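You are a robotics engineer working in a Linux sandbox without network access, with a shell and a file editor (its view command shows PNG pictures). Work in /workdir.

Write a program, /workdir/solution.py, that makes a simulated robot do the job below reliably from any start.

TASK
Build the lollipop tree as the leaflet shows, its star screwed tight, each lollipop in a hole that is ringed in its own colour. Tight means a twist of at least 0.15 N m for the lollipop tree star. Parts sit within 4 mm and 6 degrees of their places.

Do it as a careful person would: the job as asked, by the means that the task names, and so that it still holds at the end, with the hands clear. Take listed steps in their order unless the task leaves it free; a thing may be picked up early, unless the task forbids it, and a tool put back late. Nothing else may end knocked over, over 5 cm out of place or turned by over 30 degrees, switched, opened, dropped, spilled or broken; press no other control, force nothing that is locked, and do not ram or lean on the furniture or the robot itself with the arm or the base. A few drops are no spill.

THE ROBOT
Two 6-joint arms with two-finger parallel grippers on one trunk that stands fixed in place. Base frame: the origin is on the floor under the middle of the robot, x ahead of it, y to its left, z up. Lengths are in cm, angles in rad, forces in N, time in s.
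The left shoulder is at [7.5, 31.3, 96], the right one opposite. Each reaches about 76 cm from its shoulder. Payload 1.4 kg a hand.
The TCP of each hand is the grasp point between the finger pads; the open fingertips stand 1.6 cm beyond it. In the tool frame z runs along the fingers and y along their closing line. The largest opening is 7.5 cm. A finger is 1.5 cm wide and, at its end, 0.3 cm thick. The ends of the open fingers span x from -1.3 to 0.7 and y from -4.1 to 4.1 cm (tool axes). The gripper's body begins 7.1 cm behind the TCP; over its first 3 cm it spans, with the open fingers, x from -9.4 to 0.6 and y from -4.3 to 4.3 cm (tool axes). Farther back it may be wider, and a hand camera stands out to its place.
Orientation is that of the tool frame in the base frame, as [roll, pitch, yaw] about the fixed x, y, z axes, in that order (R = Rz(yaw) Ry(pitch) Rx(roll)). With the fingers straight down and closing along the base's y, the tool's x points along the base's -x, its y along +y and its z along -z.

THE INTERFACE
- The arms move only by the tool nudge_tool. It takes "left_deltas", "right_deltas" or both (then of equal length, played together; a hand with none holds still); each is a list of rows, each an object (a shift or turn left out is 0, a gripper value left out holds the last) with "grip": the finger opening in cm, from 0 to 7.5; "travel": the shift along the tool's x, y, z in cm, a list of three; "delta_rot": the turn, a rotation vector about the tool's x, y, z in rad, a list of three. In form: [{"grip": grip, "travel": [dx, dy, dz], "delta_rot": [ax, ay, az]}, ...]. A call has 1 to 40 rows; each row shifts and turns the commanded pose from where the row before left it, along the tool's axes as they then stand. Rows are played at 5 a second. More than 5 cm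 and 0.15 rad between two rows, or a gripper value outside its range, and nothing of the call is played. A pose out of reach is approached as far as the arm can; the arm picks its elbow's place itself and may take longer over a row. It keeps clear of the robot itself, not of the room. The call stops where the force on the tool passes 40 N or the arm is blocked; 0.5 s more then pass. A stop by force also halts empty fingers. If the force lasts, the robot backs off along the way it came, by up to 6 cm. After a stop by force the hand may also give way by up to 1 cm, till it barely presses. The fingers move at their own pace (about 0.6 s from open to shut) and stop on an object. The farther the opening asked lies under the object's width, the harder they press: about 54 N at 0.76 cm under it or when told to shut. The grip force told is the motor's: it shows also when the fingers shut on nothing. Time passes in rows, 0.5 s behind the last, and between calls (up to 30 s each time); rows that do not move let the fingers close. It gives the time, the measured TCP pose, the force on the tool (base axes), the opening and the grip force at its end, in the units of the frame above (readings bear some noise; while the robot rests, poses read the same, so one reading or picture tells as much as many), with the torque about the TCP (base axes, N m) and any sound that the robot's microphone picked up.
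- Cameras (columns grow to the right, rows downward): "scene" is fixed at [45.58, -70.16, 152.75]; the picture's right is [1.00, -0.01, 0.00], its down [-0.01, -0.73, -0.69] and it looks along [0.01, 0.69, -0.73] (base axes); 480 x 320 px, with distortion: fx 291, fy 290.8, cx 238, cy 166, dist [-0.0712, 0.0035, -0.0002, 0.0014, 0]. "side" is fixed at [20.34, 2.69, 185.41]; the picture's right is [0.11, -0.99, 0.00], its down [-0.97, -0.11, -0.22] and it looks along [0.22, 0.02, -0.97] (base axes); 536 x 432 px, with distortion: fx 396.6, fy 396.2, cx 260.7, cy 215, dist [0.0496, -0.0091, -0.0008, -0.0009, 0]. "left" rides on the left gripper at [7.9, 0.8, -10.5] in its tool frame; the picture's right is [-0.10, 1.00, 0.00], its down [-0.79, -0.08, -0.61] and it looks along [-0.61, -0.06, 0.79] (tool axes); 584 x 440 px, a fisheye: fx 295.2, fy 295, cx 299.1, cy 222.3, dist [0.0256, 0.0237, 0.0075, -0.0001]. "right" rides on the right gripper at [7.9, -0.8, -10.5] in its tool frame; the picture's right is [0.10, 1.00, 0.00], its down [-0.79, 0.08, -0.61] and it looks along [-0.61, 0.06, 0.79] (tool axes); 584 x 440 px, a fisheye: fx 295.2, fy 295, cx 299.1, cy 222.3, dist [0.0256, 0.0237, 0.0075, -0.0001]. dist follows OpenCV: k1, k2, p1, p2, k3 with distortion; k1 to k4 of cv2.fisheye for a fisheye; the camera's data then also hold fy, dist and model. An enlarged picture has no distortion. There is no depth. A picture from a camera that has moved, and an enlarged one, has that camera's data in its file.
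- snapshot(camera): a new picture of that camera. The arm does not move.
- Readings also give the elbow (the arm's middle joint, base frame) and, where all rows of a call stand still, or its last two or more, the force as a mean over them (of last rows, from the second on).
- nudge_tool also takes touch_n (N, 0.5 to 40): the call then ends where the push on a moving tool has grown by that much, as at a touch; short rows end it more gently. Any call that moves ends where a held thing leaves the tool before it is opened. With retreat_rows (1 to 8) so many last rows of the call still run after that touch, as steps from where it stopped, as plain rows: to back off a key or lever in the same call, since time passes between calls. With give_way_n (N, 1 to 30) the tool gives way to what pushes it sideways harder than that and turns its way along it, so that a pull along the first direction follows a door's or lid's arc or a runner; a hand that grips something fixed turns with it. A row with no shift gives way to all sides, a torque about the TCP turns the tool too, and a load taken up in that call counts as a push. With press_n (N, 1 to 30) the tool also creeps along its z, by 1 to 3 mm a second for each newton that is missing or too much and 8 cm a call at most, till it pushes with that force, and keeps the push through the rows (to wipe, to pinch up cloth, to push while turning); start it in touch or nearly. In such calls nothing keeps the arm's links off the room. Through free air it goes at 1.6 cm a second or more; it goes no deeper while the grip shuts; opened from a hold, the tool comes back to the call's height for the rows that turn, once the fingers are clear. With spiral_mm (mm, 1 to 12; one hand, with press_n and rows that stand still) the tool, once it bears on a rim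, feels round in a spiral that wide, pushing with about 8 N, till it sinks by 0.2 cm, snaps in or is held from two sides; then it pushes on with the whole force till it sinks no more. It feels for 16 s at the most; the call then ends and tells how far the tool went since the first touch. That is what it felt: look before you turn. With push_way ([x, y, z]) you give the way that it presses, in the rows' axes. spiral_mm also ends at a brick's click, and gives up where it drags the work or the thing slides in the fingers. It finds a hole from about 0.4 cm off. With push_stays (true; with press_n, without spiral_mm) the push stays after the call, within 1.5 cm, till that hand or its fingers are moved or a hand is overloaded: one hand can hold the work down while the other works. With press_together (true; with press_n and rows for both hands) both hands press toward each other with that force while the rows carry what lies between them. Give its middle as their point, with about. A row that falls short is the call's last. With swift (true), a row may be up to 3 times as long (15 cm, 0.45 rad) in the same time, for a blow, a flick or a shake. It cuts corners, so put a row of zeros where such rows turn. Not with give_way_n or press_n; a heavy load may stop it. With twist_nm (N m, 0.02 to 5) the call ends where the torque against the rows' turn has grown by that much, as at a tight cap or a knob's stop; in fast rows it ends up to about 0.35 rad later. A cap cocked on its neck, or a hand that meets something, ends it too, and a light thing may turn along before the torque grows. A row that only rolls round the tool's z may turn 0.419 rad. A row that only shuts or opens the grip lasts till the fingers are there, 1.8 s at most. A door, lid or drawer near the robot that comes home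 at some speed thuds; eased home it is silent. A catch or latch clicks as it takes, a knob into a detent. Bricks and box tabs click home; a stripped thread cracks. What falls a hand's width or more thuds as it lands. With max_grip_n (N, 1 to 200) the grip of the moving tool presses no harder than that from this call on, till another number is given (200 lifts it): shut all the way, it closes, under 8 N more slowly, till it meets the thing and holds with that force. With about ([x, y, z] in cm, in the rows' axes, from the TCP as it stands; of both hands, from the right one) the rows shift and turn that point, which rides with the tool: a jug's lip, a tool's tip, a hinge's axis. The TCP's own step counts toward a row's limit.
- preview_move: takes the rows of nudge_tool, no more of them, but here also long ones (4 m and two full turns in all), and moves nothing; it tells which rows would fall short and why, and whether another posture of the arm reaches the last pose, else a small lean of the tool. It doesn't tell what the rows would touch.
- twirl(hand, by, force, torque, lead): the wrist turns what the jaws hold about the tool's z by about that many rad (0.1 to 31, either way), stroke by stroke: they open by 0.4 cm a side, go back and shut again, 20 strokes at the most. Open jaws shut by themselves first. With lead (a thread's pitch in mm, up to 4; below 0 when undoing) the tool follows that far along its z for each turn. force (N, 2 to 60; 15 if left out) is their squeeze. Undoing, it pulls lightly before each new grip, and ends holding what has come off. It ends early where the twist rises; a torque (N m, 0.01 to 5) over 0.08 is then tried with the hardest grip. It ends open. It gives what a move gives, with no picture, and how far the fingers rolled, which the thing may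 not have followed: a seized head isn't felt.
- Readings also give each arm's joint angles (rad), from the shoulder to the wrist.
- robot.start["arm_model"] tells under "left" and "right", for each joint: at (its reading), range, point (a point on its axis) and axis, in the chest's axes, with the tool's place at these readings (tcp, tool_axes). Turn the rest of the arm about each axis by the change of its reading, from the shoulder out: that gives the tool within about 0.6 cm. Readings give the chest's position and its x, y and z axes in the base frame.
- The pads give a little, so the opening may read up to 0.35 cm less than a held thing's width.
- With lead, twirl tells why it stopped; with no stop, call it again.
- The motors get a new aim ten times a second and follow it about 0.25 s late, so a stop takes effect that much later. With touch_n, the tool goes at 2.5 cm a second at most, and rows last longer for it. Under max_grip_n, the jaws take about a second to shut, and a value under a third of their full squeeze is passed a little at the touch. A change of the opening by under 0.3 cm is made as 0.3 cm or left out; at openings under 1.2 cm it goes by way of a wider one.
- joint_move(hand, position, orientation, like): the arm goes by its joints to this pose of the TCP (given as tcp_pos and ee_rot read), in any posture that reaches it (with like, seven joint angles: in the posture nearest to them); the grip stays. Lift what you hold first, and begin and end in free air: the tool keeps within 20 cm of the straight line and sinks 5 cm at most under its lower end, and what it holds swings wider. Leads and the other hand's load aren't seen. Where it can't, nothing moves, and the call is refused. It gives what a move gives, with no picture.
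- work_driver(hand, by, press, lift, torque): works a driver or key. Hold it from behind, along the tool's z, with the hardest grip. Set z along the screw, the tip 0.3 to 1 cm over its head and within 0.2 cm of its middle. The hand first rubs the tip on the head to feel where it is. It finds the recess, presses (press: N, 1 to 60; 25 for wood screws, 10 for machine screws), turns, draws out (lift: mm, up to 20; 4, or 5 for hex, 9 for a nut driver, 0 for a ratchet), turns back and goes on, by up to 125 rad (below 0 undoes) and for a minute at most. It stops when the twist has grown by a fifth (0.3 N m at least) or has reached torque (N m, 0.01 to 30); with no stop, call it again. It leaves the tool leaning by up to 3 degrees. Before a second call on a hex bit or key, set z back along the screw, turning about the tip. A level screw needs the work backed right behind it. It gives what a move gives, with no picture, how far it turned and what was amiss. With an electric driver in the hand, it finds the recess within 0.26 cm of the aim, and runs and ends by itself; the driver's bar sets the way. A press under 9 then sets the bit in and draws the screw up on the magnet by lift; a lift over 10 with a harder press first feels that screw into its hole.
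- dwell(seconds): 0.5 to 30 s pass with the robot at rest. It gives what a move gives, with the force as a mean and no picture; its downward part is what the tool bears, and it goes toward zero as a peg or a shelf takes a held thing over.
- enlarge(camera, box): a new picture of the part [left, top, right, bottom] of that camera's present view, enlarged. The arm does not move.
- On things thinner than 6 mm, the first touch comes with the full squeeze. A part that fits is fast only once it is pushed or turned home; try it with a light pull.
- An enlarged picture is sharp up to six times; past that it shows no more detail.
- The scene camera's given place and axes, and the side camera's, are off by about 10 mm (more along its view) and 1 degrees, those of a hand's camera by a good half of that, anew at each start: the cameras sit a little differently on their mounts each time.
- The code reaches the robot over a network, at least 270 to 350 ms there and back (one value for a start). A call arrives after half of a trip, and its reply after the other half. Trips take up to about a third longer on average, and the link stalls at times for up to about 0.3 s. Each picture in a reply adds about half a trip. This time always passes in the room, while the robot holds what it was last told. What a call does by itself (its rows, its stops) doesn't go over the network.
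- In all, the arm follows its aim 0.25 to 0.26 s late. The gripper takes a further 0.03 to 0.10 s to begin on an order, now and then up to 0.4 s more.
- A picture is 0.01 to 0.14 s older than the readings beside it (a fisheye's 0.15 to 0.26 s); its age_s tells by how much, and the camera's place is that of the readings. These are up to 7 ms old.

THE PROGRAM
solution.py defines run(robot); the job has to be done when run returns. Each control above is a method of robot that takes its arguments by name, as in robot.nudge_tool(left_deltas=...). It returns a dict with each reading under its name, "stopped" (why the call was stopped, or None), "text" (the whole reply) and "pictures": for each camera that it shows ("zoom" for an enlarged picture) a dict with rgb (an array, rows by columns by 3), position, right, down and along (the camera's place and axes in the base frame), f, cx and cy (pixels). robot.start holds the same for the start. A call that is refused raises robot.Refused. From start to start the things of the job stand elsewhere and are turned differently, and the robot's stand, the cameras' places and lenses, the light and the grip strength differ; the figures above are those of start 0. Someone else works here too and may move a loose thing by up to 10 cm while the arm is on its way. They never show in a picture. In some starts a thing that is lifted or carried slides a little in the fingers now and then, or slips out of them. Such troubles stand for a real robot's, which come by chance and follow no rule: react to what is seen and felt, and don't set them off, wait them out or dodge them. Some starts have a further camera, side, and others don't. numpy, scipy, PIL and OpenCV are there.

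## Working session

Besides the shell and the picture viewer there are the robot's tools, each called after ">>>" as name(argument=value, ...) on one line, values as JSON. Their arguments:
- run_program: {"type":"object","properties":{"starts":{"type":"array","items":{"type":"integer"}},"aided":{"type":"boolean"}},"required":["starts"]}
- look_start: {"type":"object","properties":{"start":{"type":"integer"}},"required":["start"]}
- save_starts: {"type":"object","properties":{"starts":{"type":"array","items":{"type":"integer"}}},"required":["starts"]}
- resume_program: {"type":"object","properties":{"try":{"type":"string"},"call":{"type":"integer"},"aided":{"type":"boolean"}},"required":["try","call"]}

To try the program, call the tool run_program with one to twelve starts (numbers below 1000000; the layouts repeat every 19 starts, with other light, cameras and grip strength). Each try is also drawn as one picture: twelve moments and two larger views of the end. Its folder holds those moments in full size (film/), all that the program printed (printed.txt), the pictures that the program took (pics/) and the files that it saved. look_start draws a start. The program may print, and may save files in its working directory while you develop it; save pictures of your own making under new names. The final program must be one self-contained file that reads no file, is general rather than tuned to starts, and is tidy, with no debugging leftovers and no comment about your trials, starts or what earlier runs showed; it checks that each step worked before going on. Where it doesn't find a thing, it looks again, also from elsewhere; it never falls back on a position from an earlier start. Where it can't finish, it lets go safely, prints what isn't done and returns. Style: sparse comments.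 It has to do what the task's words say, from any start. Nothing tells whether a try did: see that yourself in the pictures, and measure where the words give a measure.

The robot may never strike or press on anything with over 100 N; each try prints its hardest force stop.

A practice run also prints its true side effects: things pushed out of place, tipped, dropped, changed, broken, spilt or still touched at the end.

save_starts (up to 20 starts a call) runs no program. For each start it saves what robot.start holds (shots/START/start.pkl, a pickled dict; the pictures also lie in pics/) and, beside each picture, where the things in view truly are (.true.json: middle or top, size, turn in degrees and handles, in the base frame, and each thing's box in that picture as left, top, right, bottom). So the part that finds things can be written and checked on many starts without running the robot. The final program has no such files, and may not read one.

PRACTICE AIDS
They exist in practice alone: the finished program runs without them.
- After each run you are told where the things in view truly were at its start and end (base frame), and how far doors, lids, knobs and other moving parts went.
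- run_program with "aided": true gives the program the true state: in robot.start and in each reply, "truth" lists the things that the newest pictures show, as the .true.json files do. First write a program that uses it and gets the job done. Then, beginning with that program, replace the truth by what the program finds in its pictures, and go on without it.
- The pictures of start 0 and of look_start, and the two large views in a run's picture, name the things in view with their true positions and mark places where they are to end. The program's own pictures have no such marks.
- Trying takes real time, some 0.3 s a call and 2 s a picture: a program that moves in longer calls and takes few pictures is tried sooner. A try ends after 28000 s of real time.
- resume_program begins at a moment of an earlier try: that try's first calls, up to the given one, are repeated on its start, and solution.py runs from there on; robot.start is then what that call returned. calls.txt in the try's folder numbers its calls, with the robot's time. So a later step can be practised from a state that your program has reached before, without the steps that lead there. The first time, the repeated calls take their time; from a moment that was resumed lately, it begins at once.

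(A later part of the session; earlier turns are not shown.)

```bash
cd /workdir && cat dev/p2b.py dev/p4.py
```

```text
# ---------------------------------------------------------------- the parts' shapes

def plate(corners, half):
    return np.array([[x, y, z] for x, z in corners for y in (-half, half)])


def square(side, z0, z1):
    return brick([-side / 2, side / 2], [-side / 2, side / 2], [z0, z1])


def star_pieces(middle=3.26, reach=2.28, notch=1.08, half=0.56):
    rim = [(r * np.sin(k * PI / 5), middle + r * np.cos(k * PI / 5)) for k in range(10) for r in [notch if k % 2 else reach]]
    return [plate([rim[k - 1], rim[k], rim[k + 1], (0, middle)], half) for k in range(0, 10, 2)]


def ring_pieces(holes, colours):
    return [(colour, hole + circle(32, 1.05)) for hole, colour in zip(holes, colours)]


BALL, STICK, NECK, TIP = 1.35, 0.19, 2.15, 7.4
BALL_SPREAD = [0.3] * 3 + [1e-3] * 3
PEG, SQUARE, BODY, SHAFT, ROD = 1.6, 1.38, 7.75, 10.75, 14.35
DISC, HUB, BEAD = 1.85, 3.05, 2.6
TIER_HOLES = circle(4, 4.6, DISC, PI / 4)
GLOBE = np.vstack([circle(36, 1.39 * np.cos(a), 1.4 * np.sin(a)) for a in np.linspace(-PI / 2, PI / 2, 6)])
SHAPES = {
    'lollipop': [(None, GLOBE), ('', tube(0.43, -NECK, -1.2, 12))],
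    'trunk': [('wood', square(SQUARE, -PEG, 0)), ('wood', tube(1.5, 0, BODY)), ('wood', square(SQUARE, BODY, SHAFT)),
              ('steel', tube(0.3, SHAFT, ROD, 12))],
    'tier': ring_pieces(TIER_HOLES, ['pink'] * 4),
    'bead': [('teal', tube(1.4, 0, BEAD))],
    'star': [('yellow', tube(1.4, 0, 1.5)), ('yellow', tube(0.85, 1.5, 2.5))] + [('yellow', p) for p in star_pieces()],
}


def silhouette(view, pieces, T):
    """Points on a shape's outline in its own frame, the outward direction there in the picture, and their pieces."""
    M = inv(frame(at(view.T), at(T) - at(view.T))) @ T
    flatten = lambda points: (lambda c: c[:, :2] / c[:, 2:] * M[2, 3])(carry(M, points))
    loops = []
    for _, points in pieces:
        order = cv2.convexHull(flatten(points).astype(np.float32), returnPoints=False)[:, 0]
        loops.append(points[np.r_[order, order[0]]])
    rims = [flatten(loop) for loop in loops]
    found = []
    for k, (loop, rim) in enumerate(zip(loops, rims)):
        way = np.r_[0, np.cumsum(norm(np.diff(rim, axis=0)))]
        marks = np.arange(0.05, way[-1] - 0.05, max(0.15, way[-1] / 100))
        here, ahead = (np.stack([np.interp(s, way, c) for c in loop.T], 1) for s in (marks, marks + 0.01))
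        free = np.full(len(here), pieces[k][0] != '')
        for other in rims[:k] + rims[k + 1:]:
            out = unit(np.diff(other, axis=0)) @ [[0, -1], [1, 0]]
            free &= ((flatten(here)[:, None] - other[:-1]) * out).sum(-1).max(1) > 0.06
        found.append((here[free], ahead[free], np.full(free.sum(), k)))
    here, ahead, piece = map(np.concatenate, zip(*found))
    return here, unit(view.project(carry(T, ahead)) - view.project(carry(T, here))) @ [[0, -1], [1, 0]], piece


def edges(view, pieces, T, reach):
    """For each outline point that can be seen, the nearest fitting edge within reach cm and how sure it is."""
    points, normal, piece = silhouette(view, pieces, T)
    px = view.project(carry(T, points))
    scale = view.f[0] / norm(carry(T, points) - at(view.T))
    half = int(np.clip(2 * reach * np.median(scale), 4, 80))
    steps = np.arange(-half - 4, half + 5) / 2
    line = px[:, None] + normal[:, None] * steps[:, None]
    rgb, tone = view.sample(view.smooth, line, 1.0), view.sample(view.tone, line, -9.0)
    odd = np.zeros(tone.shape[:2])
    for k in set(piece):
        odd[piece == k] = unlike(tone[piece == k], pieces[k][0], 1.0)
    slope = norm(rgb[:, 6:-2] - rgb[:, 2:-6]) / (norm(rgb).mean(1, keepdims=True) + 40)
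    inner, outer = odd[:, :-8], odd[:, 8:]
    dark = view.sample(unhidden(view), line) < 0.5
    peak = slope >= ndimage.maximum_filter1d(slope, 3, axis=1)
    peak[:, [0, -1]] = False
    fits = peak * np.tanh(slope / 0.12) * np.exp(-(inner / 3) ** 4) * np.clip(0.35 + (outer - inner) / 2, 0, 1) * ~dark[:, 8:]
    row, best = np.arange(len(px)), np.argmax(fits * np.exp(-0.5 * (steps[4:-4] * 2 / half) ** 2), 1).clip(1, 2 * half - 1)
    a, b, c = (slope[row, best + k] for k in (-1, 0, 1))
    shift = steps[4:-4][best] + np.clip((a - c) / (4 * (a - 2 * b + c) - 1e-9), -0.25, 0.25)
    shown = ~dark[:, half] & ~dark[:, half + 8] | (fits[row, best] > 0.3)
    return [v[shown] for v in (points, normal / scale[:, None], px + normal * shift[:, None], fits[row, best])]


def fit(views, pieces, T, spread, reaches=(0.7, 0.6, 0.45, 0.35, 0.25, 0.15, 0.1), pivot=np.eye(4)):
    """The pose near T whose outline suits the views, and the share of the outline that lies on edges.

    spread is the doubt about T along and about the axes of the pivot, a frame fixed in the shape."""
    start, back = T @ pivot, inv(pivot)
    x = np.zeros(6 + 2 * len(views))
    sway = np.r_[spread, np.full(2 * len(views), 0.04)]
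    for reach in reaches:
        sets = [edges(view, pieces, T, reach) for view in views]
        sure = np.concatenate([s[3] for s in sets])
        if not len(sure):
            return T, 0.0

        def miss(x):
            M = start @ twist(x) @ back
            return np.concatenate([((v.project(carry(M, p)) - px) * n).sum(1) + unit(n) @ x[6 + 2 * k:8 + 2 * k]
                                   for k, (v, (p, n, px, _)) in enumerate(zip(views, sets))])

        r = miss(x)
        J = np.stack([(miss(x + d) - r) / 1e-4 for d in np.eye(len(x)) * 1e-4], 1)
        step = np.zeros(len(x))
        for width in (reach, reach / 2, reach / 3, reach / 4):
            weight = sure / (1 + ((r + J @ step) / width) ** 2) ** 2 / (0.05 + reach / 3) ** 2
            step = -np.linalg.solve(J.T * weight @ J + np.diag(sway ** -2), J.T * weight @ r + x / sway ** 2)
        x += step
        T = start @ twist(x) @ back
    return T, float(np.sum((sure > 0.25) & (np.abs(r + J @ step) < 0.08)) / (len(sure) + 5))


def stick_evidence(view, colour, ball, ways, fine):
    """For each direction from the ball, how much the view speaks for a stick that runs and, if fine, ends there."""
    eye = at(view.T)
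    across = unit(np.cross(ways, ball - eye))[:, None]
    length = norm(np.cross(ways, unit(ball + 5 * ways - eye)))

    def look(along, offsets):
        points = ball + ways[:, None] * along[..., None]
        px = view.project(points)
        rays = unit(points - eye)
        beside = norm(np.cross(ball - eye, rays)) > BALL + 0.2
        px = px[:, :, None] + (view.project(points + STICK * across) - px)[:, :, None] * np.array(offsets)[:, None]
        seen = view.sample(unhidden(view), px).min(-1) * (beside | (norm(points - eye) < norm(ball - eye) - 1.5))
        return view.sample(view.smooth, px, 1.0), view.sample(view.tone, px, -9.0), seen, beside

    def contrast(a, b):
        return np.tanh((norm(a - b) / (norm(a + b) / 2 + 60) / 0.07) ** 2)

    rgb, tone, seen, _ = look(np.linspace(NECK + 0.4, TIP - 0.25, 14), [-1.4, -0.7, 0, 0.7, 1.4])
    white = np.exp(-(norm(tone[..., 1:4, :2]).mean(-1) / 0.33) ** 4) * np.clip(tone[..., 1:4, 2].mean(-1) * 3 + 4, 0, 1)
    left, right = contrast(rgb[..., 0, :], rgb[..., 1, :]), contrast(rgb[..., 3, :], rgb[..., 4, :])
    sides = white * (0.25 * (left + right) + 0.5 * np.sqrt(left * right))
    score = 9 * np.sqrt(length) * (seen * (sides - 0.3)).mean(1)
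    _, tone, seen, beside = look(np.array([NECK - 0.15]), [-1.2, 0, 1.2])
    score += (seen * beside)[:, 0] * (3 * np.exp(-(unlike(tone, colour, 1.0) / 3.5) ** 4).mean((1, 2)) - 2)
    if fine:
        bulge = 0.85 * STICK * np.sqrt(1 - length ** 2)
        along = TIP + (bulge[:, None] + np.arange(0.05, -3, -0.1)) / np.maximum(length, 0.2)[:, None]
        rgb, _, seen, _ = look(along, [-0.3, 0.3])
        change = contrast(rgb[:, 1:], rgb[:, :-1]).mean(-1) * seen[:, 1:] * seen[:, :-1] * (along[:, 1:] > NECK + 0.6)
        score += 1.5 * change[:, 0] - 2 * change[:, 2:].max(1) + np.minimum(norm(rgb[:, 0] - rgb[:, 1]).mean(-1) / 300, 0.3) * seen[:, 0]
    return score


def aim_stick(views, pieces, T, sway):
    """The direction of a lollipop's stick that suits the views, and the evidence for it; sway is the doubt about it in T."""
    expected, everyone = -axis(T), range(len(views))

    def centres(way, reaches):
        return [at(fit([view], pieces, frame(ball, -way, axis(T, 0)), BALL_SPREAD, reaches)[0]) for view, ball in zip(views, balls)]

    def best(lead, way, azimuths, slopes, judges=everyone, fine=True):
        E = frame(0 * Z, balls[lead] - at(views[lead].T), way)
        azimuth, slope = grid(azimuths, angle(axis(E), way) + slopes)
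        ways = np.c_[np.sin(slope) * np.cos(azimuth), np.sin(slope) * np.sin(azimuth), np.cos(slope)] @ E[:3, :3].T
        scores = np.array([stick_evidence(views[k], pieces[0][0], balls[k], ways, fine) for k in judges])
        total = scores.sum(0) - np.log1p((angle(ways, expected) / sway) ** 2)
        return total.max(), scores[:, total.argmax()].max(), ways[total.argmax()]

    balls, options, near = [at(T)] * len(views), [], np.arange(-0.03, 0.031, 0.005)
    if len(views) > 1:
        balls = centres(expected, (0.5, 0.3, 0.15, 0.1))
    for lead in everyone:
        evidence, way = 0.0, expected
        for wide in 0.45, PI:
            if evidence < 3:
                _, evidence, way = best(lead, way, np.arange(-wide, wide, 0.012), np.arange(-wide, wide, 0.09 + wide / 30), [lead], False)
        options.append((*best(lead, way, near, np.arange(-0.35, 0.35, 0.005)), lead))
    _, _, way, lead = max(options, key=lambda option: option[0])
    for azimuths, slopes in (near, np.arange(-0.2, 0.2, 0.004)), (0.6 * near, np.arange(-0.05, 0.05, 0.002)):
        balls = centres(way, (0.15, 0.1, 0.08))
        _, evidence, way = best(lead, way, azimuths, slopes)
    return way, evidence


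def locate(views, thing, guesses, spread, pivot, sway=0, more=()):
    """The pose near one of the guesses that suits the views best, and how well the last view shows it; more views help with a stick."""
    T, quality = max((fit(views, thing.pieces, T, spread, pivot=pivot) for T in guesses), key=lambda result: result[1])
    if len(views) > 1:
        quality = fit(views[-1:], thing.pieces, T, [0.05] * 3 + [1e-3] * 3, (0.1,))[1]
    if thing.kind == 'lollipop' and sway and quality > 0.2:
        way, evidence = aim_stick([*more, *views], thing.pieces, T, sway)
        swing = angle(way, -axis(T))
        sure = evidence > (3 if swing < 0.3 else 5)
        if sure or evidence > 1.5 and swing < 0.1:
            T = fit(views, thing.pieces, frame(at(T), -way, axis(T, 0)), BALL_SPREAD, (0.15, 0.1, 0.08))[0]
        LOG('      evidence', evidence, np.degrees(swing))  #D
        quality = quality if sure else min(quality, 0.4)
    return T, quality


# ---------------------------------------------------------------- obstacles and paths

FAR = 3.0


class Solid:
    """A box or an upright cylinder with half sizes, grown by pad."""

    def __init__(self, T, half, pad=0.0, cylinder=False):
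        self.T, self.half, self.pad, self.cylinder = T, np.array(half, float), pad, cylinder

    def moved(self, T):
        return Solid(T @ self.T, self.half, self.pad, self.cylinder)

    def distance(self, points):
        local = np.abs((points - at(self.T)) @ self.T[:3, :3])
        out = np.stack([norm(local[..., :2]), local[..., 2]], -1) - self.half[1:] if self.cylinder else local - self.half
        return norm(np.maximum(out, 0)) + np.minimum(out.max(-1), 0) - self.pad


def block(low, high):
    return Solid(pose(np.add(low, high) / 2), np.subtract(high, low) / 2)


def drum(radius, z0, z1):
    return Solid(pose((z0 + z1) / 2 * Z), (radius, radius, (z1 - z0) / 2), cylinder=True)


def post(z0, z1):
    return block((-SQUARE / 2, -SQUARE / 2, z0), (SQUARE / 2, SQUARE / 2, z1))


SOLIDS = {
    'lollipop': [Solid(pose(), (0, 0, 0), BALL), drum(STICK, -TIP, 0)],
    'trunk': [drum(1.5, 0, BODY), post(-PEG, SHAFT), drum(0.3, SHAFT, ROD)],
    'tier': [drum(6, 0, DISC), drum(1.65, 0, HUB)],
    'bead': [drum(1.4, 0, BEAD)],
    'star': [drum(1.4, 0, 1.5), drum(0.9, 1.5, 2.75), drum(1.3, -0.56, 0.56).moved(pose(3.26 * Z) @ turn(X, PI / 2))]
            + [block((-0.2, -0.56, 0), (0.2, 0.56, 2.2)).moved(pose(3.26 * Z) @ turn(Y, k * 2 * PI / 5)) for k in range(5)],
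}
FILLING = {
    'lollipop': np.vstack([[0, 0, 0, BALL], beads((0, 0, -1.6), (0, 0, 0.25 - TIP), 0.35, 0.25, 11)]),
    'trunk': np.vstack([beads((0, 0, 1.2), (0, 0, BODY - 1.2), 1.6, 1.6, 6), beads((0, 0, -0.8), (0, 0, SHAFT - 0.8), 0.85, 0.85, 11),
                        beads((0, 0, SHAFT), (0, 0, ROD - 0.3), 0.35, 0.35, 6)]),
    'tier': np.vstack([np.c_[np.r_[circle(24, 5.1, 0.93), circle(12, 3.3, 0.93)], np.full(36, 1.0)], [0, 0, 1.5, 1.65]]),
    'bead': np.c_[tube(0.7, 0.7, BEAD - 0.7, 6), np.full(12, 0.75)],
    'star': np.vstack([np.c_[circle(6, 0.7, 0.75), np.full(6, 0.75)], [[0, 0, 3.26, 1.1]],
                       [[1.7 * np.sin(a), 0, 3.26 + 1.7 * np.cos(a), 0.65] for a in np.arange(5) * 2 * PI / 5]]),
}


def solids_of(thing, T=None):
    return [s.moved(thing.T if T is None else T) for s in SOLIDS[thing.kind]]


def gaps(balls, solids, others=None):
    """For each sphere, the gap to the nearest solid or other sphere, up to FAR."""
    flat = np.nan_to_num(balls.reshape(-1, 4))
    gap = np.full(len(flat), FAR)
    low, high = (flat[:, :3] - flat[:, 3:] - FAR).T.copy(), (flat[:, :3] + flat[:, 3:] + FAR).T.copy()
    lowest, highest = low.min(1, initial=np.inf), high.max(1, initial=-np.inf)

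    def near(a, b):
        if (a > highest).any() or (b < lowest).any():
            return []
        k = np.flatnonzero((low[2] < b[2]) & (low[1] < b[1]) & (high[1] > a[1]))
        return k[(low[0, k] < b[0]) & (high[0, k] > a[0]) & (high[2, k] > a[2])]

    for solid in solids:
        extent = np.abs(solid.T[:3, :3]) @ solid.half + solid.pad
        k = near(at(solid.T) - extent, at(solid.T) + extent)
        if len(k):
            gap[k] = np.minimum(gap[k], solid.distance(flat[k, :3]) - flat[k, 3])
    for group in [] if others is None else np.array_split(others, len(others) // 12 + 1):
        k = near((group[:, :3] - group[:, 3:]).min(0), (group[:, :3] + group[:, 3:]).max(0))
        if len(k):
            gap[k] = np.minimum(gap[k], (cdist(flat[k, :3], group[:, :3]) - group[:, 3]).min(1) - flat[k, 3])
    return gap.reshape(balls.shape[:-1])


class Room:
    """The two arms among the things and fixtures that are known."""

    def __init__(self, robot):
        self.arms = [Arm(robot, 'left'), Arm(robot, 'right')]
        self.random = np.random.default_rng(0)
        level = self.arms[0].shoulder[2]
        self.stand = [block((-30, -44, level - 16), (17.7, 44, level - 6)), block((-12, -7, level - 6), (6, 7, level + 90))]
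        self.fixtures, self.things = [], []

    def other(self, arm):
        return self.arms[arm is self.arms[0]]

    def solids(self, skip=()):
        return self.stand + self.fixtures + [s for t in self.things if not t.holder and t not in skip for s in solids_of(t)]

    def carried(self, arm):
        return spheres(inv(arm.hold), FILLING[arm.load.kind]) if arm.load else None

    def clearance(self, arm, q, width=None, skip=(), load='as held', alone=False):
        """The smallest gap around the arm at joint angles q; negative where they can't be taken."""
        q = np.asarray(q)
        gap = np.full(q.shape[:-1], -9.0)
        valid = leeway(q) > 0
        body, spare = arm.body(q[valid].reshape(-1, 6), width, self.carried(arm) if isinstance(load, str) else load)
        other = self.other(arm)
        others = None if alone else other.body(other.q, load=None if other.load in skip else self.carried(other))[0]
        gap[valid] = np.minimum(gaps(body, self.solids(skip), others).min(-1), np.where(spare > 0, FAR, spare - 0.2))
        return gap

    def route(self, arm, goal, width=None, direct=True, margin=1.5):
        """Joint angles that lead to the goal with room to spare, or None."""
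        width = arm.width if arm.load else max(arm.width, width or 0)
        ends = np.array([arm.q, goal])
        tight = self.clearance(arm, ends, width) - 0.15
        marks = lambda q: carry(arm.fk(q), [[0, 0, 1], [9, 0, -11], [-9, 0, -7]])

        def free(a, b):
            a, b = np.broadcast_arrays(np.atleast_2d(a), np.atleast_2d(b))
            good = np.ones(len(a), bool)
            count = int(np.abs(b - a).max() / 0.035) + 3
            for offset in range(3):
                if good.any():
                    q = a[good] + (b - a)[good] * np.linspace(0, 1, count)[offset::3, None, None]
                    away = norm(marks(q)[..., None, :, :] - marks(ends)).max(-1)
                    good[good] = (self.clearance(arm, q, width) > np.minimum((tight + 0.15 * away).min(-1), margin)).all(0)
            return good

        if direct and free(*ends)[0]:
            return [goal]
        length = lambda a, b: np.abs(b - a).max(-1) + 0.3 * norm(b - a)
        trees = [[(0.0, [q])] for q in ends]
        for scatter in (0.2, 0.4, 0.8, 0.3, 0.6, 1.0):
            via = ends[0] + self.random.random((150, 1)) * (goal - ends[0]) + self.random.normal(0, scatter, (150, 6)) * [0.6, 0.6, 0.6, 1, 1, 1.5]
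            raised = [arm.ik(pose([dx, 0, dz]) @ arm.fk(q)) for q in ends for dx in (0, -6) for dz in (4, 9, 15)]
            via = np.vstack([via, *raised, arm.rest]) if direct and scatter == 0.2 else via
            via = via[(self.clearance(arm, via, width) > margin) & (leeway(via) > 0.03)]
            via = via[np.argsort(length(ends[0], via) + length(via, goal))][:50]
            for batch in np.array_split(via, len(via) // 10 + 1) if len(via) else []:
                grown = []
                for tree in trees:
                    tips, far = np.array([path[-1] for _, path in tree]), np.array([far for far, _ in tree])
                    onward = length(tips[:, None], batch)
                    nearest = np.argmin(onward + 0.6 * far[:, None], 0)
                    grown.append({k: (far[n] + onward[n, k], tree[n][1] + [batch[k]])
                                  for k, (n, good) in enumerate(zip(nearest, free(tips[nearest], batch))) if good})
                    tree += grown[-1].values()
                for k in sorted(set(grown[0]) & set(grown[1]), key=lambda k: grown[0][k][0] + grown[1][k][0]):
                    return grown[0][k][1][1:] + grown[1][k][1][-2::-1]
        return None

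    def go(self, arm, goal, width=None):
        if not self.reach(arm, goal, width):
            raise Trouble(f'the {arm.name} arm finds no way')

    def reach(self, arm, goal, width=None, polite=True):
        """Takes the arm to joint angles, if need be after the other arm has withdrawn; False if it doesn't get there."""
        direct = True
        for attempt in range(4 * (leeway(goal) > 0)):
            path = self.route(arm, goal, width, direct)
            if path is None and attempt == 0 and polite:
                self.park(self.other(arm))
                continue
            if path is None:
                LOG('   no route', arm.name, arm.q, goal, self.clearance(arm, [arm.q, goal]))  #D
                break
            ease = path[-1] + ([arm.q, *path][-2] - path[-1]) * min(0.5, 0.05 / (np.abs([arm.q, *path][-2] - path[-1]).max() + 1e-6))
            if arm.play([*path[:-1], ease, path[-1]], [1.0] * len(path) + [0.35], width, preview=True):
                off = norm(at(arm.T) - at(arm.fk(arm.aim)))
                LOG('   go', arm.name, len(path), at(arm.T), 'off', off) if off > 0.7 else 0  #D
                arm.aim = arm.aim + (arm.motors - arm.aim) * (1 if off > 1.2 else 0.2)
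                if off < 2.5:
                    return True
            direct = False
        return False

    def park(self, arm):
        if np.abs(arm.q - arm.rest).max() > 0.1:
            self.reach(arm, arm.rest, polite=False)

    def lookouts(self, arm, targets, near, far, count=1500, width=7.5):
        """Joint angles from which the arm's camera looks down at one of the targets."""
        rays = unit(np.c_[self.random.uniform(-0.7, 1.3, count), self.random.uniform(-1.2, 1.2, count), -np.ones(count)])
        eyes = np.atleast_2d(targets)[np.arange(count) % len(np.atleast_2d(targets))] - rays * self.random.uniform(near, far, (count, 1))
        q = arm.ik(frame(eyes, rays) @ turn(Z, self.random.uniform(-PI, PI, count)) @ turn(X, -0.33) @ inv(arm.eye))
        q = q[leeway(q) > 0.06]
        return q[self.clearance(arm, q, width) > 1.6]

    def look(self, arm):
        view = arm.snapshot()
        other = self.other(arm)
        view.others = other.body(other.q)[0]
        return view
```

```bash
cd /workdir && cat dev/p5.py && sed -n 1,75p dev/p2c.py && cat dev/e2.py tl.py
```

```text
# ---------------------------------------------------------------- getting to know the table

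BASE_HEIGHT, MAT_HEIGHT, RACK_HEIGHT = 2.3, 0.9, 2.3
WANTED = {'trunk': 1, 'tier': 1, 'bead': 1, 'star': 1, 'red': 2, 'orange': 2, 'green': 2, 'blue': 2, 'purple': 2, 'pink': 4}


def base_solid(T):
    return drum(10.5, -BASE_HEIGHT, 0).moved(T)


def top_view(views, points, ayes, noes, screen=None):
    """Where the views show the first colours rather than the second, leaving out what the screening spheres hide."""
    vote = np.array([(name in ayes) - (name in noes) for name in COLOURS + ['']], np.float32)
    total = np.zeros(points.shape[:-1], np.float32)
    for view in views:
        image = vote[colours(view).astype(int)] * unhidden(view)
        for ball in [] if screen is None else screen[(screen[:, :3] - at(view.T)) @ axis(view.T) > 5]:
            cv2.circle(image, tuple(view.project(ball[:3]).astype(int).tolist()), int(view.f[0] * (ball[3] + 0.25) / norm(ball[:3] - at(view.T))), 0, -1)
        near = points[..., 2] - view.T[2, 3] < -0.5 * norm(points - at(view.T))
        total[near] += view.sample(image, view.project(points[near])) * (-unit(points[near] - at(view.T))[:, 2] - 0.5)
    return ndimage.uniform_filter(total, 3) > 0.15


def level_grid(T, xs, ys, step):
    x, y = np.meshgrid(np.arange(*xs, step), np.arange(*ys, step), indexing='ij')
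    return carry(T, np.stack([x, y, 0 * x], -1))


def rectangles(mask, points, least):
    """Pose and half sizes of the rectangle that most of each large patch's rim follows, the largest first."""
    labels, _ = ndimage.label(mask)
    step = norm(points[1, 0] - points[0, 0])
    area = step ** 2 * np.bincount(labels.ravel())[1:]
    for k in np.argsort(-area)[:(area >= least).sum()]:
        patch = ndimage.binary_fill_holes(labels == k + 1)
        rim = points[patch & ~ndimage.binary_erosion(patch)]
        middle = np.median(points[patch], axis=0)
        half = [step * np.percentile(n[n > 0], 60) / 2 for n in (patch.sum(0), patch.sum(1))]
        place = lambda x: pose(middle + [*x[:2], 0]) @ turn(Z, x[2] / 20)
        x = np.r_[0, 0, 0, half]
        for scale in (1.5, 0.25):
            x = least_squares(lambda x: np.r_[(np.abs(carry(inv(place(x)), rim))[:, :2] - x[3:]).max(1), 0.03 * x[:3]], x, loss='cauchy', f_scale=scale).x
        yield place(x), x[3:] + step / 2


class Table(Room):
    """Finds the base, the fixtures around it and the loose parts."""
    census, base = None, pose()

    def solids(self, skip=()):
        return super().solids(skip) + [base_solid(self.base)]

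    def survey(self):
        self.views = []
        level = self.arms[0].shoulder[2]
        self.fixtures = [block((18, -90, 0), (120, 90, level - 3.5))]
        for arm in self.arms:
            self.go(arm, arm.rest, 7.5)
        self.base = self.search_base(level - 19)
        self.keep_high(15.5)
        for arm in self.arms:
            self.circle_base(arm, 9)
            self.park(arm)
        self.base, rings, self.ring_colours = ring_sights(self.views)
        self.base = calibrate(self.arms, self.base, rings)
        self.keep_high(13.5)
        for arm in self.arms:
            self.cover(arm, level_grid(self.base @ pose([0, 31 * arm.side, 0]), (-17, 17), (-15, 16), 3).reshape(-1, 3), 8, self.views)
            self.park(arm)
        SAVE('survey', (self, getattr(self.arms[0].robot, 'start').get('truth')))  #D
        self.take_stock(rings)

    def keep_high(self, height):
        x, _, z = at(self.base)
        self.fixtures = [block((18, -90, 0), (120, 90, z + height)), block((x + 13, -90, 0), (120, 90, 170))]

    @property
    def floor(self):
        return self.base[2, 3] - BASE_HEIGHT

    def take_stock(self, rings):
        for view in self.views:
            view.place()
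        balls = [b for colour in SWEETS for b in [(colour, *b) for b in find_balls(self.views, colour)] if len(b[2]) > 5]
        sights = [(v, k, carry(inv(v.T), [min(round_spots(v, colour), key=lambda p: angle(p - at(v.T), ball - at(v.T)))])[0])
                  for k, (colour, ball, shown) in enumerate(balls) for v in shown]
        self.map_table()
        inset = np.array([(self.mat_size - np.abs(carry(inv(self.mat), [ball])[0, :2])).min() for _, ball, _ in balls])
        levels = np.where(np.abs(inset) > 0.7, BALL - BASE_HEIGHT - MAT_HEIGHT * (inset < 0), 99)
        self.base = calibrate(self.arms, self.base, rings, sights, levels)
        for view in self.views:
            view.place()
        self.map_table()
        for name in WANTED:
            self.things += self.find(name, self.views)[:WANTED[name]]
        self.map_racks()

    def map_table(self):
        """The mat, the table under it, the leaflet that leans behind it and the corner where the shelf stands."""
        points = level_grid(pose([*self.base[:2, 3], self.floor]), (-30, 30), (-60, 60), 0.4)
        mat = ndimage.binary_opening(top_view(self.views, points, ['mat'], ['table', 'wood', 'white', 'brown']), iterations=2)
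        labels = ndimage.label(ndimage.binary_closing(mat, np.ones((3, 7))))[0]
        mat = filled_hull(labels == np.bincount(labels.ravel())[1:].argmax() + 1)
        self.mat, self.mat_size = next(rectangles(mat, points, 0))
        x, y = self.mat_size
        solids = [block((-x, -y, -3), (x, y, 0)), block((-x - 4, -y - 3, -8), (x + 40, y + 50, -MAT_HEIGHT)),
                  block((x + 1.5, -y - 60, -70), (x + 40, -y - 3, 110)), block((x + 24, -y - 60, -70), (x + 40, y + 50, 110))]
        points = level_grid(self.mat @ pose(-MAT_HEIGHT * Z), (x, x + 10), (-y, y), 0.4)
        for T, (depth, width) in rectangles(top_view(self.views, points, ['white'], ['table', 'wood', 'mat']), points, 40):
            solids.append(block((0, -width - 1, -25), (36, width + 1, 0.5)).moved(inv(self.mat) @ T @ pose(-depth * X) @ turn(Y, -1.1)))
        self.fixtures = [s.moved(self.mat) for s in solids]

    def map_racks(self):
        trunk = np.vstack([np.zeros((0, 4))] + [spheres(t.T, FILLING['trunk']) for t in self.things if t.kind == 'trunk'])
        x, y = self.mat_size - 0.7
        wooden = True
        for height in (0.2, RACK_HEIGHT):
            points = level_grid(self.mat @ pose(height * Z), (-x, x), (-y, y), 0.2)
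            wooden &= top_view(self.views, points, ['wood', 'table', 'brown'], ['mat', 'dark', 'steel', 'white', 'yellow'], trunk)
        wooden = ndimage.binary_opening(ndimage.binary_fill_holes(wooden), np.ones((8, 8)))
        for T, half in rectangles(wooden, points, 17):
            self.fixtures.append(block([*-half, -RACK_HEIGHT], [*half, 0]).moved(T))
            LOG('   rack', at(inv(self.base) @ T), rotvec(inv(self.base) @ T)[2], 2 * half) if OFF == '2' else 0  #D

    def find(self, name, views, around=None):
        """The things of this name that the views show, on the whole table or around a point, the surest first."""
        x, y = self.mat_size
        corners = carry(self.mat, brick([-x - 6, x + 16], [-y - 5, y + 18], [-1, 10]))
        low, high = corners.min(0), corners.max(0)
        if around is not None:
            low, high = np.maximum(low, around - [16, 16, 20]), np.minimum(high, around + [16, 16, 20])
        if name in SWEETS:
            balls = sorted(find_balls(views, name), key=lambda b: -len(b[1]))
            return [lollipop_at(views, name, ball, shown, self.stick_ways(ball)) for ball, shown in balls
                    if (low - [0, 0, 2] < ball).all() and (ball < high).all() and base_solid(self.base).distance(ball) > 0.7]
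        if name == 'tier':
            return [t for t in [find_tier(views, self.floor + DISC)] if t]
        if self.census is None or self.census.views is not views:
            self.census = Census(views, low, high)
        return [t for t in [find_trunk(self.census, self.floor) if name == 'trunk' else find_small(self.census, name)] if t]

    def stick_ways(self, ball):
        ways = directions(4000)
        tips = carry(inv(self.mat), ball + TIP * ways)
        overhang = tips[:, 1] < -self.mat_size[1] - 2
        if ball[2] > self.floor + 5:
            return ways[ways[:, 2] < -0.9]
        return ways[((tips[:, 2] > -MAT_HEIGHT) | overhang) & (ways[:, 2] < 0.75)]

    def search_base(self, level):
        for x, y in (45, 0), (45, 12), (45, -12), (56, 0), (34, 0), (45, 25), (45, -25):
            for arm in self.arms:
                q = self.lookouts(arm, [x, y, level], 34, 40)
                if len(q) and self.reach(arm, q[np.argmax(-axis(arm.fk(q) @ arm.eye)[:, 2] - 0.2 * np.abs(q - arm.q).max(1))]):
                    view = self.look(arm)
                    spot = spot_base(view)
                    if spot:
                        self.views.append(view)
                        return spot[0]
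                self.park(arm)
        raise Trouble('the base is not in sight')

    def circle_base(self, arm, count):
        """Takes pictures of the base in postures that differ as much as they can."""
        self.park(self.other(arm))
        q = self.lookouts(arm, at(self.base), 24, 40, 5000)
        rings = carry(inv(arm.fk(q) @ arm.eye), carry(self.base, BASE_HOLES))
        q = q[(arm.lens.sample(unhidden(arm.lens), arm.lens.pixel(rings)) > 0.5).sum(1) >= 9]
        traits, chosen = q * [2, 1, 1, 1, 1, 0.6], [0]
        while len(chosen) < min(count + 4, len(q)):
            chosen.append(np.argmax(norm(traits[:, None] - traits[chosen]).min(1)))
        todo, spare, good = list(q[chosen[:count]]), list(q[chosen[count:]]), 0
        while todo:
            self.reach(arm, todo.pop(np.argmin(np.abs(np.array(todo) - arm.q).max(1))))
            self.views.append(self.look(arm))
            if spot_base(self.views[-1]):
                good += 1
            elif spare:
                todo.append(spare.pop(0))
        if good < 5:
            raise Trouble(f'the {arm.name} camera cannot make out the base')

    def cover(self, arm, points, count, known, near=20):
        """Adds pictures to the known ones that show the points from new directions."""
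        def worth(E):
            c = carry(inv(E), points)
            rays = unit(points - at(E)[..., None, :])
            shown = arm.lens.sample(unhidden(arm.lens), arm.lens.pixel(c)) * (c[..., 2] > 0.55 * norm(c))
            return shown * np.clip((50 - norm(c)) / 20, 0, 1) * np.clip(-2.5 * rays[..., 2] - 1, 0, 1), rays

        q = self.lookouts(arm, self.random.permutation(points), near, 40, 5000)[:400]
        gain, rays = worth(arm.fk(q) @ arm.eye)
        counted = 0
        for _ in range(min(count, len(q))):
            for view in known[counted:]:
                had, ways = worth(view.T)
                gain = gain * (1 - had * (0.4 + 0.6 * np.exp(-(angle(rays, ways) / 0.4) ** 2)))
            counted = len(known)
            best = np.argmax(gain.sum(1) / (4 + np.abs(q - arm.q).max(1)))
            gain[best] = 0
            if self.reach(arm, q[best], 7.5):
                known.append(self.look(arm))


# ---------------------------------------------------------------- finding the parts

SWEETS = ['red', 'orange', 'green', 'blue', 'purple', 'pink']
PAINT = {'trunk': 'wood', 'tier': 'white', 'bead': 'teal', 'star': 'yellow'}
MIDDLE = {'lollipop': 0, 'trunk': BODY / 2, 'tier': DISC, 'bead': BEAD / 2, 'star': 2.3}


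class Thing:
    def __init__(self, kind, T, colour=None):
        self.kind, self.T, self.colour = kind, T, colour or PAINT[kind]
        self.name, self.label = f'{colour} {kind}' if colour else kind, colour or kind
        self.pieces = [(self.colour if c is None else c, points) for c, points in SHAPES[kind]]
        self.holder, self.placed, self.failures = None, False, []

    @property
    def middle(self):
        return at(self.T) + MIDDLE[self.kind] * axis(self.T)

    @property
    def upright(self):
        return axis(self.T)[2] > 0.97 and not self.holder

    def showing(self, views):
        """The nearest views that show this thing's colour where it is taken to be."""
        def shows(view):
            patch = view.project(carry(frame(self.middle, self.middle - at(view.T)), circle(8, 0.7)))
            return np.mean((unlike(view.sample(view.tone, patch), self.colour) < 2.5) * view.sample(unhidden(view), patch)) > 0.4

        return sorted([v for v in views if norm(at(v.T) - self.middle) < 55 and shows(v)], key=lambda v: norm(at(v.T) - self.middle))[:6]


def woodiness(view):
    def grade():
        u, v = view.tone[..., 0], view.tone[..., 1]
        return np.clip((u - 0.42) / 0.13, 0, 1) * (u < 0.9) * (np.abs(v - 0.2 * u) < 0.09)

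    return view.kept('woodiness', grade)


class Census:
    """For each cell of a box of space, the share of the views that show each colour there."""
    STEP = 0.6

    def __init__(self, views, low, high):
        self.low, self.views = np.array(low), views
        axes = [np.arange(a, b, self.STEP, dtype=np.float32) for a, b in zip(low, high)]
        cells = np.stack(grid(*axes), 1)
        counts = np.zeros((len(COLOURS) + 2, len(cells)), np.float32)
        for view in views:
            near = np.flatnonzero(norm(cells - at(view.T)) < 48)
            px = np.rint(view.project(cells[near]))
            clear = view.sample(unhidden(view), px) > 0.5
            near, px = near[clear], px[clear]
            counts[view.sample(colours(view), px).astype(int), near] += 1
            counts[-1, near] += view.sample(woodiness(view), px)
        self.shares = (counts / np.maximum(counts[:-1].sum(0) + 0.5, 3)).reshape([-1] + [len(a) for a in axes])

    def share(self, colour):
        return self.shares[-1 if colour == 'wood' else COLOURS.index(colour)]

    def peaks(self, colour, least, apart, most):
        level = ndimage.gaussian_filter(self.share(colour), 1.0, mode='constant')
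        tops = np.argwhere((level > least) & (level == ndimage.maximum_filter(level, 3)))
        found = []
        for point in tops[np.argsort(-level[tuple(tops.T)])] * self.STEP + self.low:
            if len(found) < most and all(norm(point - p) > apart for p in found):
                found.append(point)
        return found

    def filled(self, colour, points):
        return ndimage.map_coordinates(self.share(colour), np.moveaxis((points - self.low) / self.STEP, -1, 0), order=1).mean(-1)


class Lab(Job):
    def peek(self,arm,thing,mouth,tag):
        upper=mouth[2]>0;view=self.tree_view(arm,thing,mouth,upper)
        tree,q=self.tree_in(view,mouth,upper);hole=tree@radial(mouth)
        guesses = hole @ pose(np.array([0 * Z, *circle(4, 0.7)]) + (TIP - 1.6 + 0.12 * upper) * Z)
        T, quality = locate([view], thing, guesses, [0.5, 0.5, 0.03] + [1e-3] * 3, np.eye(4))
        tilt=np.degrees(axis(inv(self.base@radial(mouth))@hole)[:2])
        LOG(tag,at(inv(hole)@T)[:2],'q',quality,q,'tilt',tilt);SHOT(view,'ball',(thing.pieces,T),(self.marks(upper),tree))
        return hole,T
    def cycle(self,slot,n):
        thing,mouth=slot.thing,slot.mouth;thing.failures=[]
        self.pick(thing, dict.fromkeys(self.arms, np.array([g.finish for g in GRASPS['lollipop']])), lift=False)
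        arm=thing.holder
        try:
            hole,T=self.peek(arm,thing,mouth,'TAKEN')
            thing.T=frame(at(T),at(T)-at(hole)+.9*axis(hole));arm.hold=inv(thing.T)@arm.T
            joint=Joint(arm,hole);depth=-joint.tip[2]
            sides = circle(4) @ (inv(joint.mouth) @ joint.hole)[:3, :3].T
            closing = unit(axis(inv(joint.mouth) @ arm.T, 1) * [1, 1, 0])
            along,lean,push,press,soft=n%2,[.07,.095][n//2%2],[.2,.05][n//4%2],[.15,-.05][n//8%2],0
            k=np.argmax(np.abs(sides@closing)*(2*along-1)+self.random.uniform(0,.01,4))
            joint.trace([(.1-depth)*Z]*2)
            joint.trace([(push-.06)*sides[k]-depth*Z+press*joint.down]*2,lean*np.cross(Z,sides[k]))
            if soft: arm.grip(0,6)
            LOG('VAR',k,along,lean,push,press,soft,'closing',axis(inv(hole)@arm.T,1),'ball',at(inv(hole)@thing.T),'axis',np.degrees(axis(inv(hole)@thing.T)[:2]))
            self.peek(arm,thing,mouth,'GRIP')
            arm.load=thing.holder=None
            arm.grip(arm.width+1.6)
            arm.back_off(5)
            self.measure_lean(thing,mouth,[self.tree_view(arm,thing,mouth,mouth[2]>0)])
        finally:
            if arm.load: self.let_go(arm,.8)
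def run(robot):
    t=REVIVE('/workdir/runs/033_start5/at187.pkl',robot,Lab)
    lower=sorted(map(Slot,t.ring_colours,BASE_HOLES),key=lambda slot:-slot.mouth[0])
    t.slots=[lower[0],lower[3]]
    for slot in t.slots:
        t.fill(slot);crept=False
        for n in range(16):
            try:
                t.cycle(slot,n)
                b=np.abs(at(inv(t.base@radial(slot.mouth))@slot.thing.T)[:2]).min()
                if not crept and .12<b<.35:
                    crept=True;arm=max(t.arms,key=lambda a:norm(a.q-a.rest))
                    for k in range(4):
                        for _ in range(k+1): arm.robot.dwell(seconds=25)
                        t.peek(arm,slot.thing,slot.mouth,'CREEP')
            except Trouble as e: LOG('TROUBLE',e)
import os,glob,sys;os.environ['OFF']='1';exec(open('lib.py').read())
from PIL import Image
BX={0:48,1:43,2:53,3:48,4:48,5:43,6:38,7:48,8:38,9:43,10:38,11:43,13:48,14:48,15:48,16:43,17:43,18:43}
def nominal(s): s%=19;return np.array([BX[s],{2:-3}.get(s,7 if s in(1,3,5,6,7,14,17,18) else 2),77.2])
def tdir(x):
    t,y=np.radians([x['tilt'],x['yaw']]);return np.array([np.sin(t)*np.cos(y),np.sin(t)*np.sin(y),np.cos(t)])
SETS=[0,1,2,5,9,10,11,14,17]
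def ortho(vs,z,xs,ys,img=lambda v:v.smooth):
    P=np.stack([*np.meshgrid(xs,ys,indexing='ij'),np.full((len(xs),len(ys)),z)],-1)
    L=[]
    for a in {v.arm for v in vs}:
        own=[v for v in vs if v.arm is a]
        free=ndimage.binary_erosion(np.max([v.rgb.mean(-1) for v in own],0)>.5*a.white.mean(),iterations=3).astype(np.float32)
        for v in own:
            px=v.project(P);o=v.sample(img(v),px);o[(v.sample(free,px)<.99)|(v.ray(px)[...,2]>-.5)]=np.nan;L.append(o)
    return np.array(L)
def draw(v,pieces,T,im=None,reach=.1,s=1):
    if im is None: im=cv2.resize(v.rgb,None,fx=s,fy=s)
    p,n,px,w=edges(v,pieces,T,reach)
    for a,b in zip(v.project(carry(T,p)),w):
        cv2.circle(im,tuple(int(round((c+.5)*s-.5)) for c in a),1,(0,255,0) if b>.25 else (255,0,0),-1)
    return im
def mont(ims,n,name='a.png',size=None):
    if size: ims=[cv2.resize(i,size,interpolation=cv2.INTER_AREA) for i in ims]
    ims=list(ims)+[np.zeros_like(ims[0])]*(-len(ims)%n)
    Image.fromarray(np.vstack([np.hstack(ims[k:k+n]) for k in range(0,len(ims),n)])).save(name)
def tri(vs,pxs):
    D=[v.ray(np.array(p,float)) for v,p in zip(vs,pxs)];M=[np.eye(3)-np.outer(d,d) for d in D]
    return np.linalg.solve(sum(M),sum(m@at(v.T) for m,v in zip(M,vs)))
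def getset(s):
    A,V,tr,T=LOAD(f'cal/cal{s}.pkl');vs=[v for t,v in V if t!='tips']
    for v in vs:v.place()
    return A,vs,tr,T,T@pose(-nominal(s)-[.7,0,0])
def check(things,tr,W):
    tr=list(tr)
    for t in things:
        if t is None: print('  MISSING');continue
        T=inv(W)@t.T;c=at(T)+axis(T)*{'lollipop':-3.1,'trunk':6.4,'tier':1.55,'bead':1.3,'star':2.7}[t.kind]
        m=[x for x in tr if t.name.split()[0] in x['name'] and norm(c-x['centre'])<4]
        e=c-m[0]['centre'] if m else None;tl=np.degrees(angle(axis(T),Z))
        if m: tr.remove(m[0])
        if e is None or norm(e)>.8 or abs(tl-m[0]['tilt'])>8 or getattr(t,'quality',1)<.35: print('  ',t.name,c,'err',e,'tilt',round(tl),m and m[0]['tilt'],'q',round(getattr(t,'quality',1),2),getattr(t,'n',''))
    print('  unmatched',[(x['name'],x['centre']) for x in tr])
import warnings;warnings.filterwarnings('ignore')
ALL=[s for s in range(19) if os.path.exists(f'sv/{s}.pkl')]
def getsv(s):
    t,tr=LOAD(f'sv/{s}.pkl');return t,tr,t.base@pose(-nominal(s)-[.7,0,0])
PAL=np.array([(220,30,30),(255,140,0),(0,180,0),(30,60,255),(140,50,200),(255,150,200),(0,200,200),(255,255,0),(170,120,50),(220,190,140),(255,255,255),(90,110,130),(140,140,140),(30,30,30),(90,50,10),(0,0,0)],np.uint8)
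def crop(v,p,r,im=None,n=200):
    E=frame(at(v.T),p-at(v.T),axis(v.T,0));d=norm(p-at(v.T));g=np.linspace(-r,r,n)
    px=v.project(carry(E,np.stack([*np.meshgrid(g,g),np.full((n,n),d)],-1)))
    return v.sample(v.rgb if im is None else im,px)
def nearest(vs,p,k):
    ok=[v for v in vs if v.sample(unhidden(v),v.project(p[None]))[0]>.5 and (p-at(v.T))@axis(v.T)>0]
    return sorted(ok,key=lambda v:norm(at(v.T)-p))[:k]
def tpos(tr,W,name): return [carry(W,[x['centre']])[0] for x in tr if name in x['name']]

def getst(s):
    t,tr=LOAD(f'st/{s}.pkl');t.__class__=globals().get('Job',Turner);level=t.arms[0].shoulder[2]
    t.stand[0]=block((-30, -44, level - 16), (17.7, 44, level - 6))
    for y in t.things: y.failures=[];y.pieces=Thing(y.kind,y.T,y.colour if y.kind=='lollipop' else None).pieces
    return t,tr
def desc(g):
    M=inv(g.G);a=axis(M);return f'{g.zone} sl{np.degrees(np.arctan2(-a[0],-a[2])):.0f} sk{np.degrees(np.arcsin(a[1])):.0f} h{carry(g.G,[g.point])[0,2]:.1f} d{g.point[2]}'
def paint(v,T,tag='',n=380,r=5.0,pc=None):
    im=v.rgb.copy();S=2;im=cv2.resize(im,None,fx=S,fy=S,interpolation=cv2.INTER_CUBIC)
    p,_,_=silhouette(v,[('x',GLOBE),('x',tube(STICK,-TIP,-NECK,24))],T)
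    P=(v.project(carry(T,p))+.5)*S-.5
    for a in P: cv2.circle(im,tuple(int(round(c)) for c in a),2,(0,255,0),-1)
    lo,hi=P.min(0),P.max(0);c=(lo+hi)/2;h=max((hi-lo).max()/2*1.25,100)
    im=cv2.resize(cv2.getRectSubPix(im,(int(2*h),int(2*h)),tuple(c)),(n,n),interpolation=cv2.INTER_AREA)
    cv2.putText(im,tag,(4,16),0,.5,(255,255,0),1);return im
```

```bash
cd /workdir && cat lg.sh; grep -n "TROUBLE\|stroke\|FILLED\|OPEN\|pick \|hand over" runs/049_start16/log.txt | sed -n 1,60p | cut -c1-170; grep -n "SOUND" runs/049_start*/log.txt | head
```

```text
#!/bin/bash
# lg.sh RUN a b
awk -v a=$2 -v b=$3 '$1>=a && $1<=b' runs/$1/log.txt | cut -c1-${4:-190} | sed 's/  */ /g; s/\[ /[/g'
6:112 pick trunk 0.59 left shaft [33.04 20.32 77.1 ] axis in tool [-0.5   0.   -0.87] 2.98 169.3
30:140 FILLED trunk [0. 0. 0.] 239.0
31:140 pick tier 1.19 left hub [33.13 31.64 75.53] axis in tool [-0.34  0.   -0.94] 4.9 239.0
54:167 FILLED tier [ 0.    0.   10.75] 281.2
55:167 pick bead 2.42 left side [ 33.   -15.73  75.49] axis in tool [-0.34  0.   -0.94] 4.4 281.2
73:191 FILLED bead [ 0.    0.   14.35] 318.1
74:191 pick star 6.71 right hub [ 49.84 -39.88  77.11] axis in tool [ 0.97  0.   -0.26] 4.25 318.1
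81:205 hand over star to left plate axis in tool [-0.87  0.   -0.5 ] [ 46.71 -18.69  89.72] 341.8
99:237 stroke left 6 [ 0.17 -0.07 13.84] 396.8
102:248 stroke right 13 [ 0.05  0.04 13.83] 416.7
109:261 TROUBLE Trouble('the left arm finds no way')
110:261 pick star 0.94 left plate [43.64  2.38 91.52] axis in tool [-0.87  0.   -0.5 ] 2.72 433.4
116:265 pick star 4.13 left hub [43.64  2.38 91.52] axis in tool [-0.97  0.   -0.26] 4.25 433.4
120:265 pick star 5.57 left plate [43.64  2.38 91.52] axis in tool [-0.5   0.   -0.87] 2.72 433.4
126:269 pick star 5.91 left hub [43.64  2.38 91.52] axis in tool [-0.87  0.   -0.5 ] 4.25 433.4
132:273 TROUBLE Trouble('the star was missed')
133:273 pick star 7.85 left hub [43.64  2.38 91.52] axis in tool [ 0.97  0.   -0.26] 4.25 433.4
141:284 hand over star to right plate axis in tool [-0.87  0.   -0.5 ] [33.67 22.71 87.77] 473.1
155:310 TROUBLE Shifted('the tree is not where it was')
164:329 TROUBLE Shifted('the tree is not where it was')
171:348 TROUBLE Shifted('the tree is not where it was')
178:367 TROUBLE Shifted('the tree is not where it was')
186:388 OPEN star [ 0.    0.   14.35] 654.6
187:388 pick star 1.04 left plate [30.4  10.76 79.67] axis in tool [-0.77  0.   -0.64] 2.72 654.6
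191:394 TROUBLE Lost('the star got lost')
194:456 OPEN star [ 0.    0.   14.35] 756.8
```

```bash
cd /workdir && ./lg.sh 049_start16 246 275 200; cat ed.py; cat sm.sh
```

```text
248 spot star [-0.11 0.19 -0.05] [-2.41 0.51 -0.72] q 0.95
248 stroke right 13 [0.05 0.04 13.83] 416.7
250 width 1.16 1.12 32.4
257 no route right [0.98 0.69 0.94 1.32 -0.8 1.3 ] [-0.35 -0.45 1.95 1.2 0. 0. ] [2.95 -1. ]
258 preview left hand would fall short: row 9, 10, 11, 12, 13, 14 (row 9: the arm would meet the other arm; short by 1.6 cm and 0.035 rad; no clear posture reaches the last pose from here) [0.35 -
259 preview left hand would fall short: row 11, 12, 13, 14, 15, 16, 17, 18, 19 (row 11: the arm would meet the other arm; short by 1.5 cm and 0.035 rad; no clear posture reaches the last pose from 
260 preview left hand would fall short: row 7, 8, 9, 10, 11, 12 (row 7: the arm would meet the other arm; short by 1.4 cm and 0.052 rad; no clear posture reaches the last pose from here) [0.35 -0.
261 preview left hand would fall short: row 7, 8, 9, 10, 11 (row 7: the arm would meet the other arm; short by 2.9 cm and 0.07 rad; no clear posture reaches the last pose from here) [0.35 -0.45 1
261 TROUBLE Trouble('the left arm finds no way')
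261 pick star 0.94 left plate [43.64 2.38 91.52] axis in tool [-0.87 0. -0.5 ] 2.72 433.4
261 no route right [0.98 0.69 0.94 1.32 -0.8 1.3 ] [-0.35 -0.45 1.95 1.2 0. 0. ] [2.95 -1. ]
262 preview left hand would fall short: row 7, 8, 9, 10, 11, 12 (row 7: the arm would meet the other arm; short by 0.9 cm and 0.017 rad; no clear posture reaches the last pose from here; it does wi
263 preview left hand would fall short: row 8, 9, 10, 11, 12, 13 (row 8: the arm would meet the other arm; short by 1.1 cm and 0.035 rad; no clear posture reaches the last pose from here; it does w
264 preview left hand would fall short: row 7, 8, 9, 10, 11 (row 7: the arm would meet the other arm; short by 0.9 cm and 0.017 rad; no clear posture reaches the last pose from here; it does with t
265 preview left hand would fall short: row 8, 9, 10, 11, 12, 13 (row 8: the arm would meet the other arm; short by 3.9 cm and 0.07 rad; no clear posture reaches the last pose from here; it does wi
265 pick star 4.13 left hub [43.64 2.38 91.52] axis in tool [-0.97 0. -0.26] 4.25 433.4
265 no route right [0.98 0.69 0.94 1.32 -0.8 1.3 ] [-0.35 -0.45 1.95 1.2 0. 0. ] [2.95 -1. ]
265 no route right [0.98 0.69 0.94 1.32 -0.8 1.3 ] [-0.35 -0.45 1.95 1.2 0. 0. ] [2.95 -1. ]
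265 no route left [0.35 -0.45 1.95 1.2 -0. 0. ] [-0.95 0.05 2.49 -0.58 0.73 -0.35] [-1. -1.12]
265 pick star 5.57 left plate [43.64 2.38 91.52] axis in tool [-0.5 0. -0.87] 2.72 433.4
265 no route right [0.98 0.69 0.94 1.32 -0.8 1.3 ] [-0.35 -0.45 1.95 1.2 0. 0. ] [2.95 -1. ]
266 preview left hand would fall short: row 8, 9, 10, 11, 12 (row 8: the arm would meet the other arm; short by 2.5 cm and 0.035 rad; no clear posture reaches the last pose from here) [0.35 -0.45 
267 preview left hand would fall short: row 11, 12, 13, 14, 15 (row 11: the arm would meet the other arm; short by 3.9 cm and 0.105 rad; no clear posture reaches the last pose from here) [0.35 -0.
268 preview left hand would fall short: row 10, 11, 12, 13, 14 (row 10: the arm would meet the other arm; short by 4.1 cm and 0.087 rad; no clear posture reaches the last pose from here) [0.35 -0.
269 preview left hand would fall short: row 7, 8, 9, 10, 11 (row 7: the arm would meet the other arm; short by 0.7 cm and 0.017 rad; no clear posture reaches the last pose from here) [0.35 -0.45 
269 pick star 5.91 left hub [43.64 2.38 91.52] axis in tool [-0.87 0. -0.5 ] 4.25 433.4
269 no route right [0.98 0.69 0.94 1.32 -0.8 1.3 ] [-0.35 -0.45 1.95 1.2 0. 0. ] [2.95 -1. ]
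270 preview left hand would fall short: row 10, 11, 12 (row 10: the arm would meet the other arm; short by 3.5 cm and 0.122 rad; no clear posture reaches the last pose from here; it does with the t
271 preview left hand would fall short: row 10, 11, 12, 13 (row 10: the arm would meet the other arm; short by 0.6 cm and 0.035 rad; no clear posture reaches the last pose from here; it does with t
272 preview left hand would fall short: row 11, 12, 13 (row 11: the arm would meet the other arm; short by 3.1 cm and 0.122 rad; no clear posture reaches the last pose from here; it does with the t
273 preview left hand would fall short: row 12, 13, 14 (row 12: the arm would meet the other arm; short by 3.0 cm and 0.087 rad; no clear posture reaches the last pose from here; it does with the t
273 TROUBLE Trouble('the star was missed')
273 pick star 7.85 left hub [43.64 2.38 91.52] axis in tool [0.97 0. -0.26] 4.25 433.4
273 no route right [0.98 0.69 0.94 1.32 -0.8 1.3 ] [-0.35 -0.45 1.95 1.2 0. 0. ] [2.95 -1. ]
def sub(f,a,b):
    f=f'/workdir/dev/{f}.py';s=open(f).read();assert s.count(a)==1,(f,a,s.count(a));open(f,'w').write(s.replace(a,b))
#!/bin/bash
# sm.sh RUN : short story of a run
grep -E "^[0-9]+ (pick|hand over|set aside|TROUBLE|FURTHER|FILLED|OPEN|GONE|stroke)|  stop|  found|  bound|no route|  base|  cut" runs/$1/log.txt | cut -c1-${2:-150}
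```

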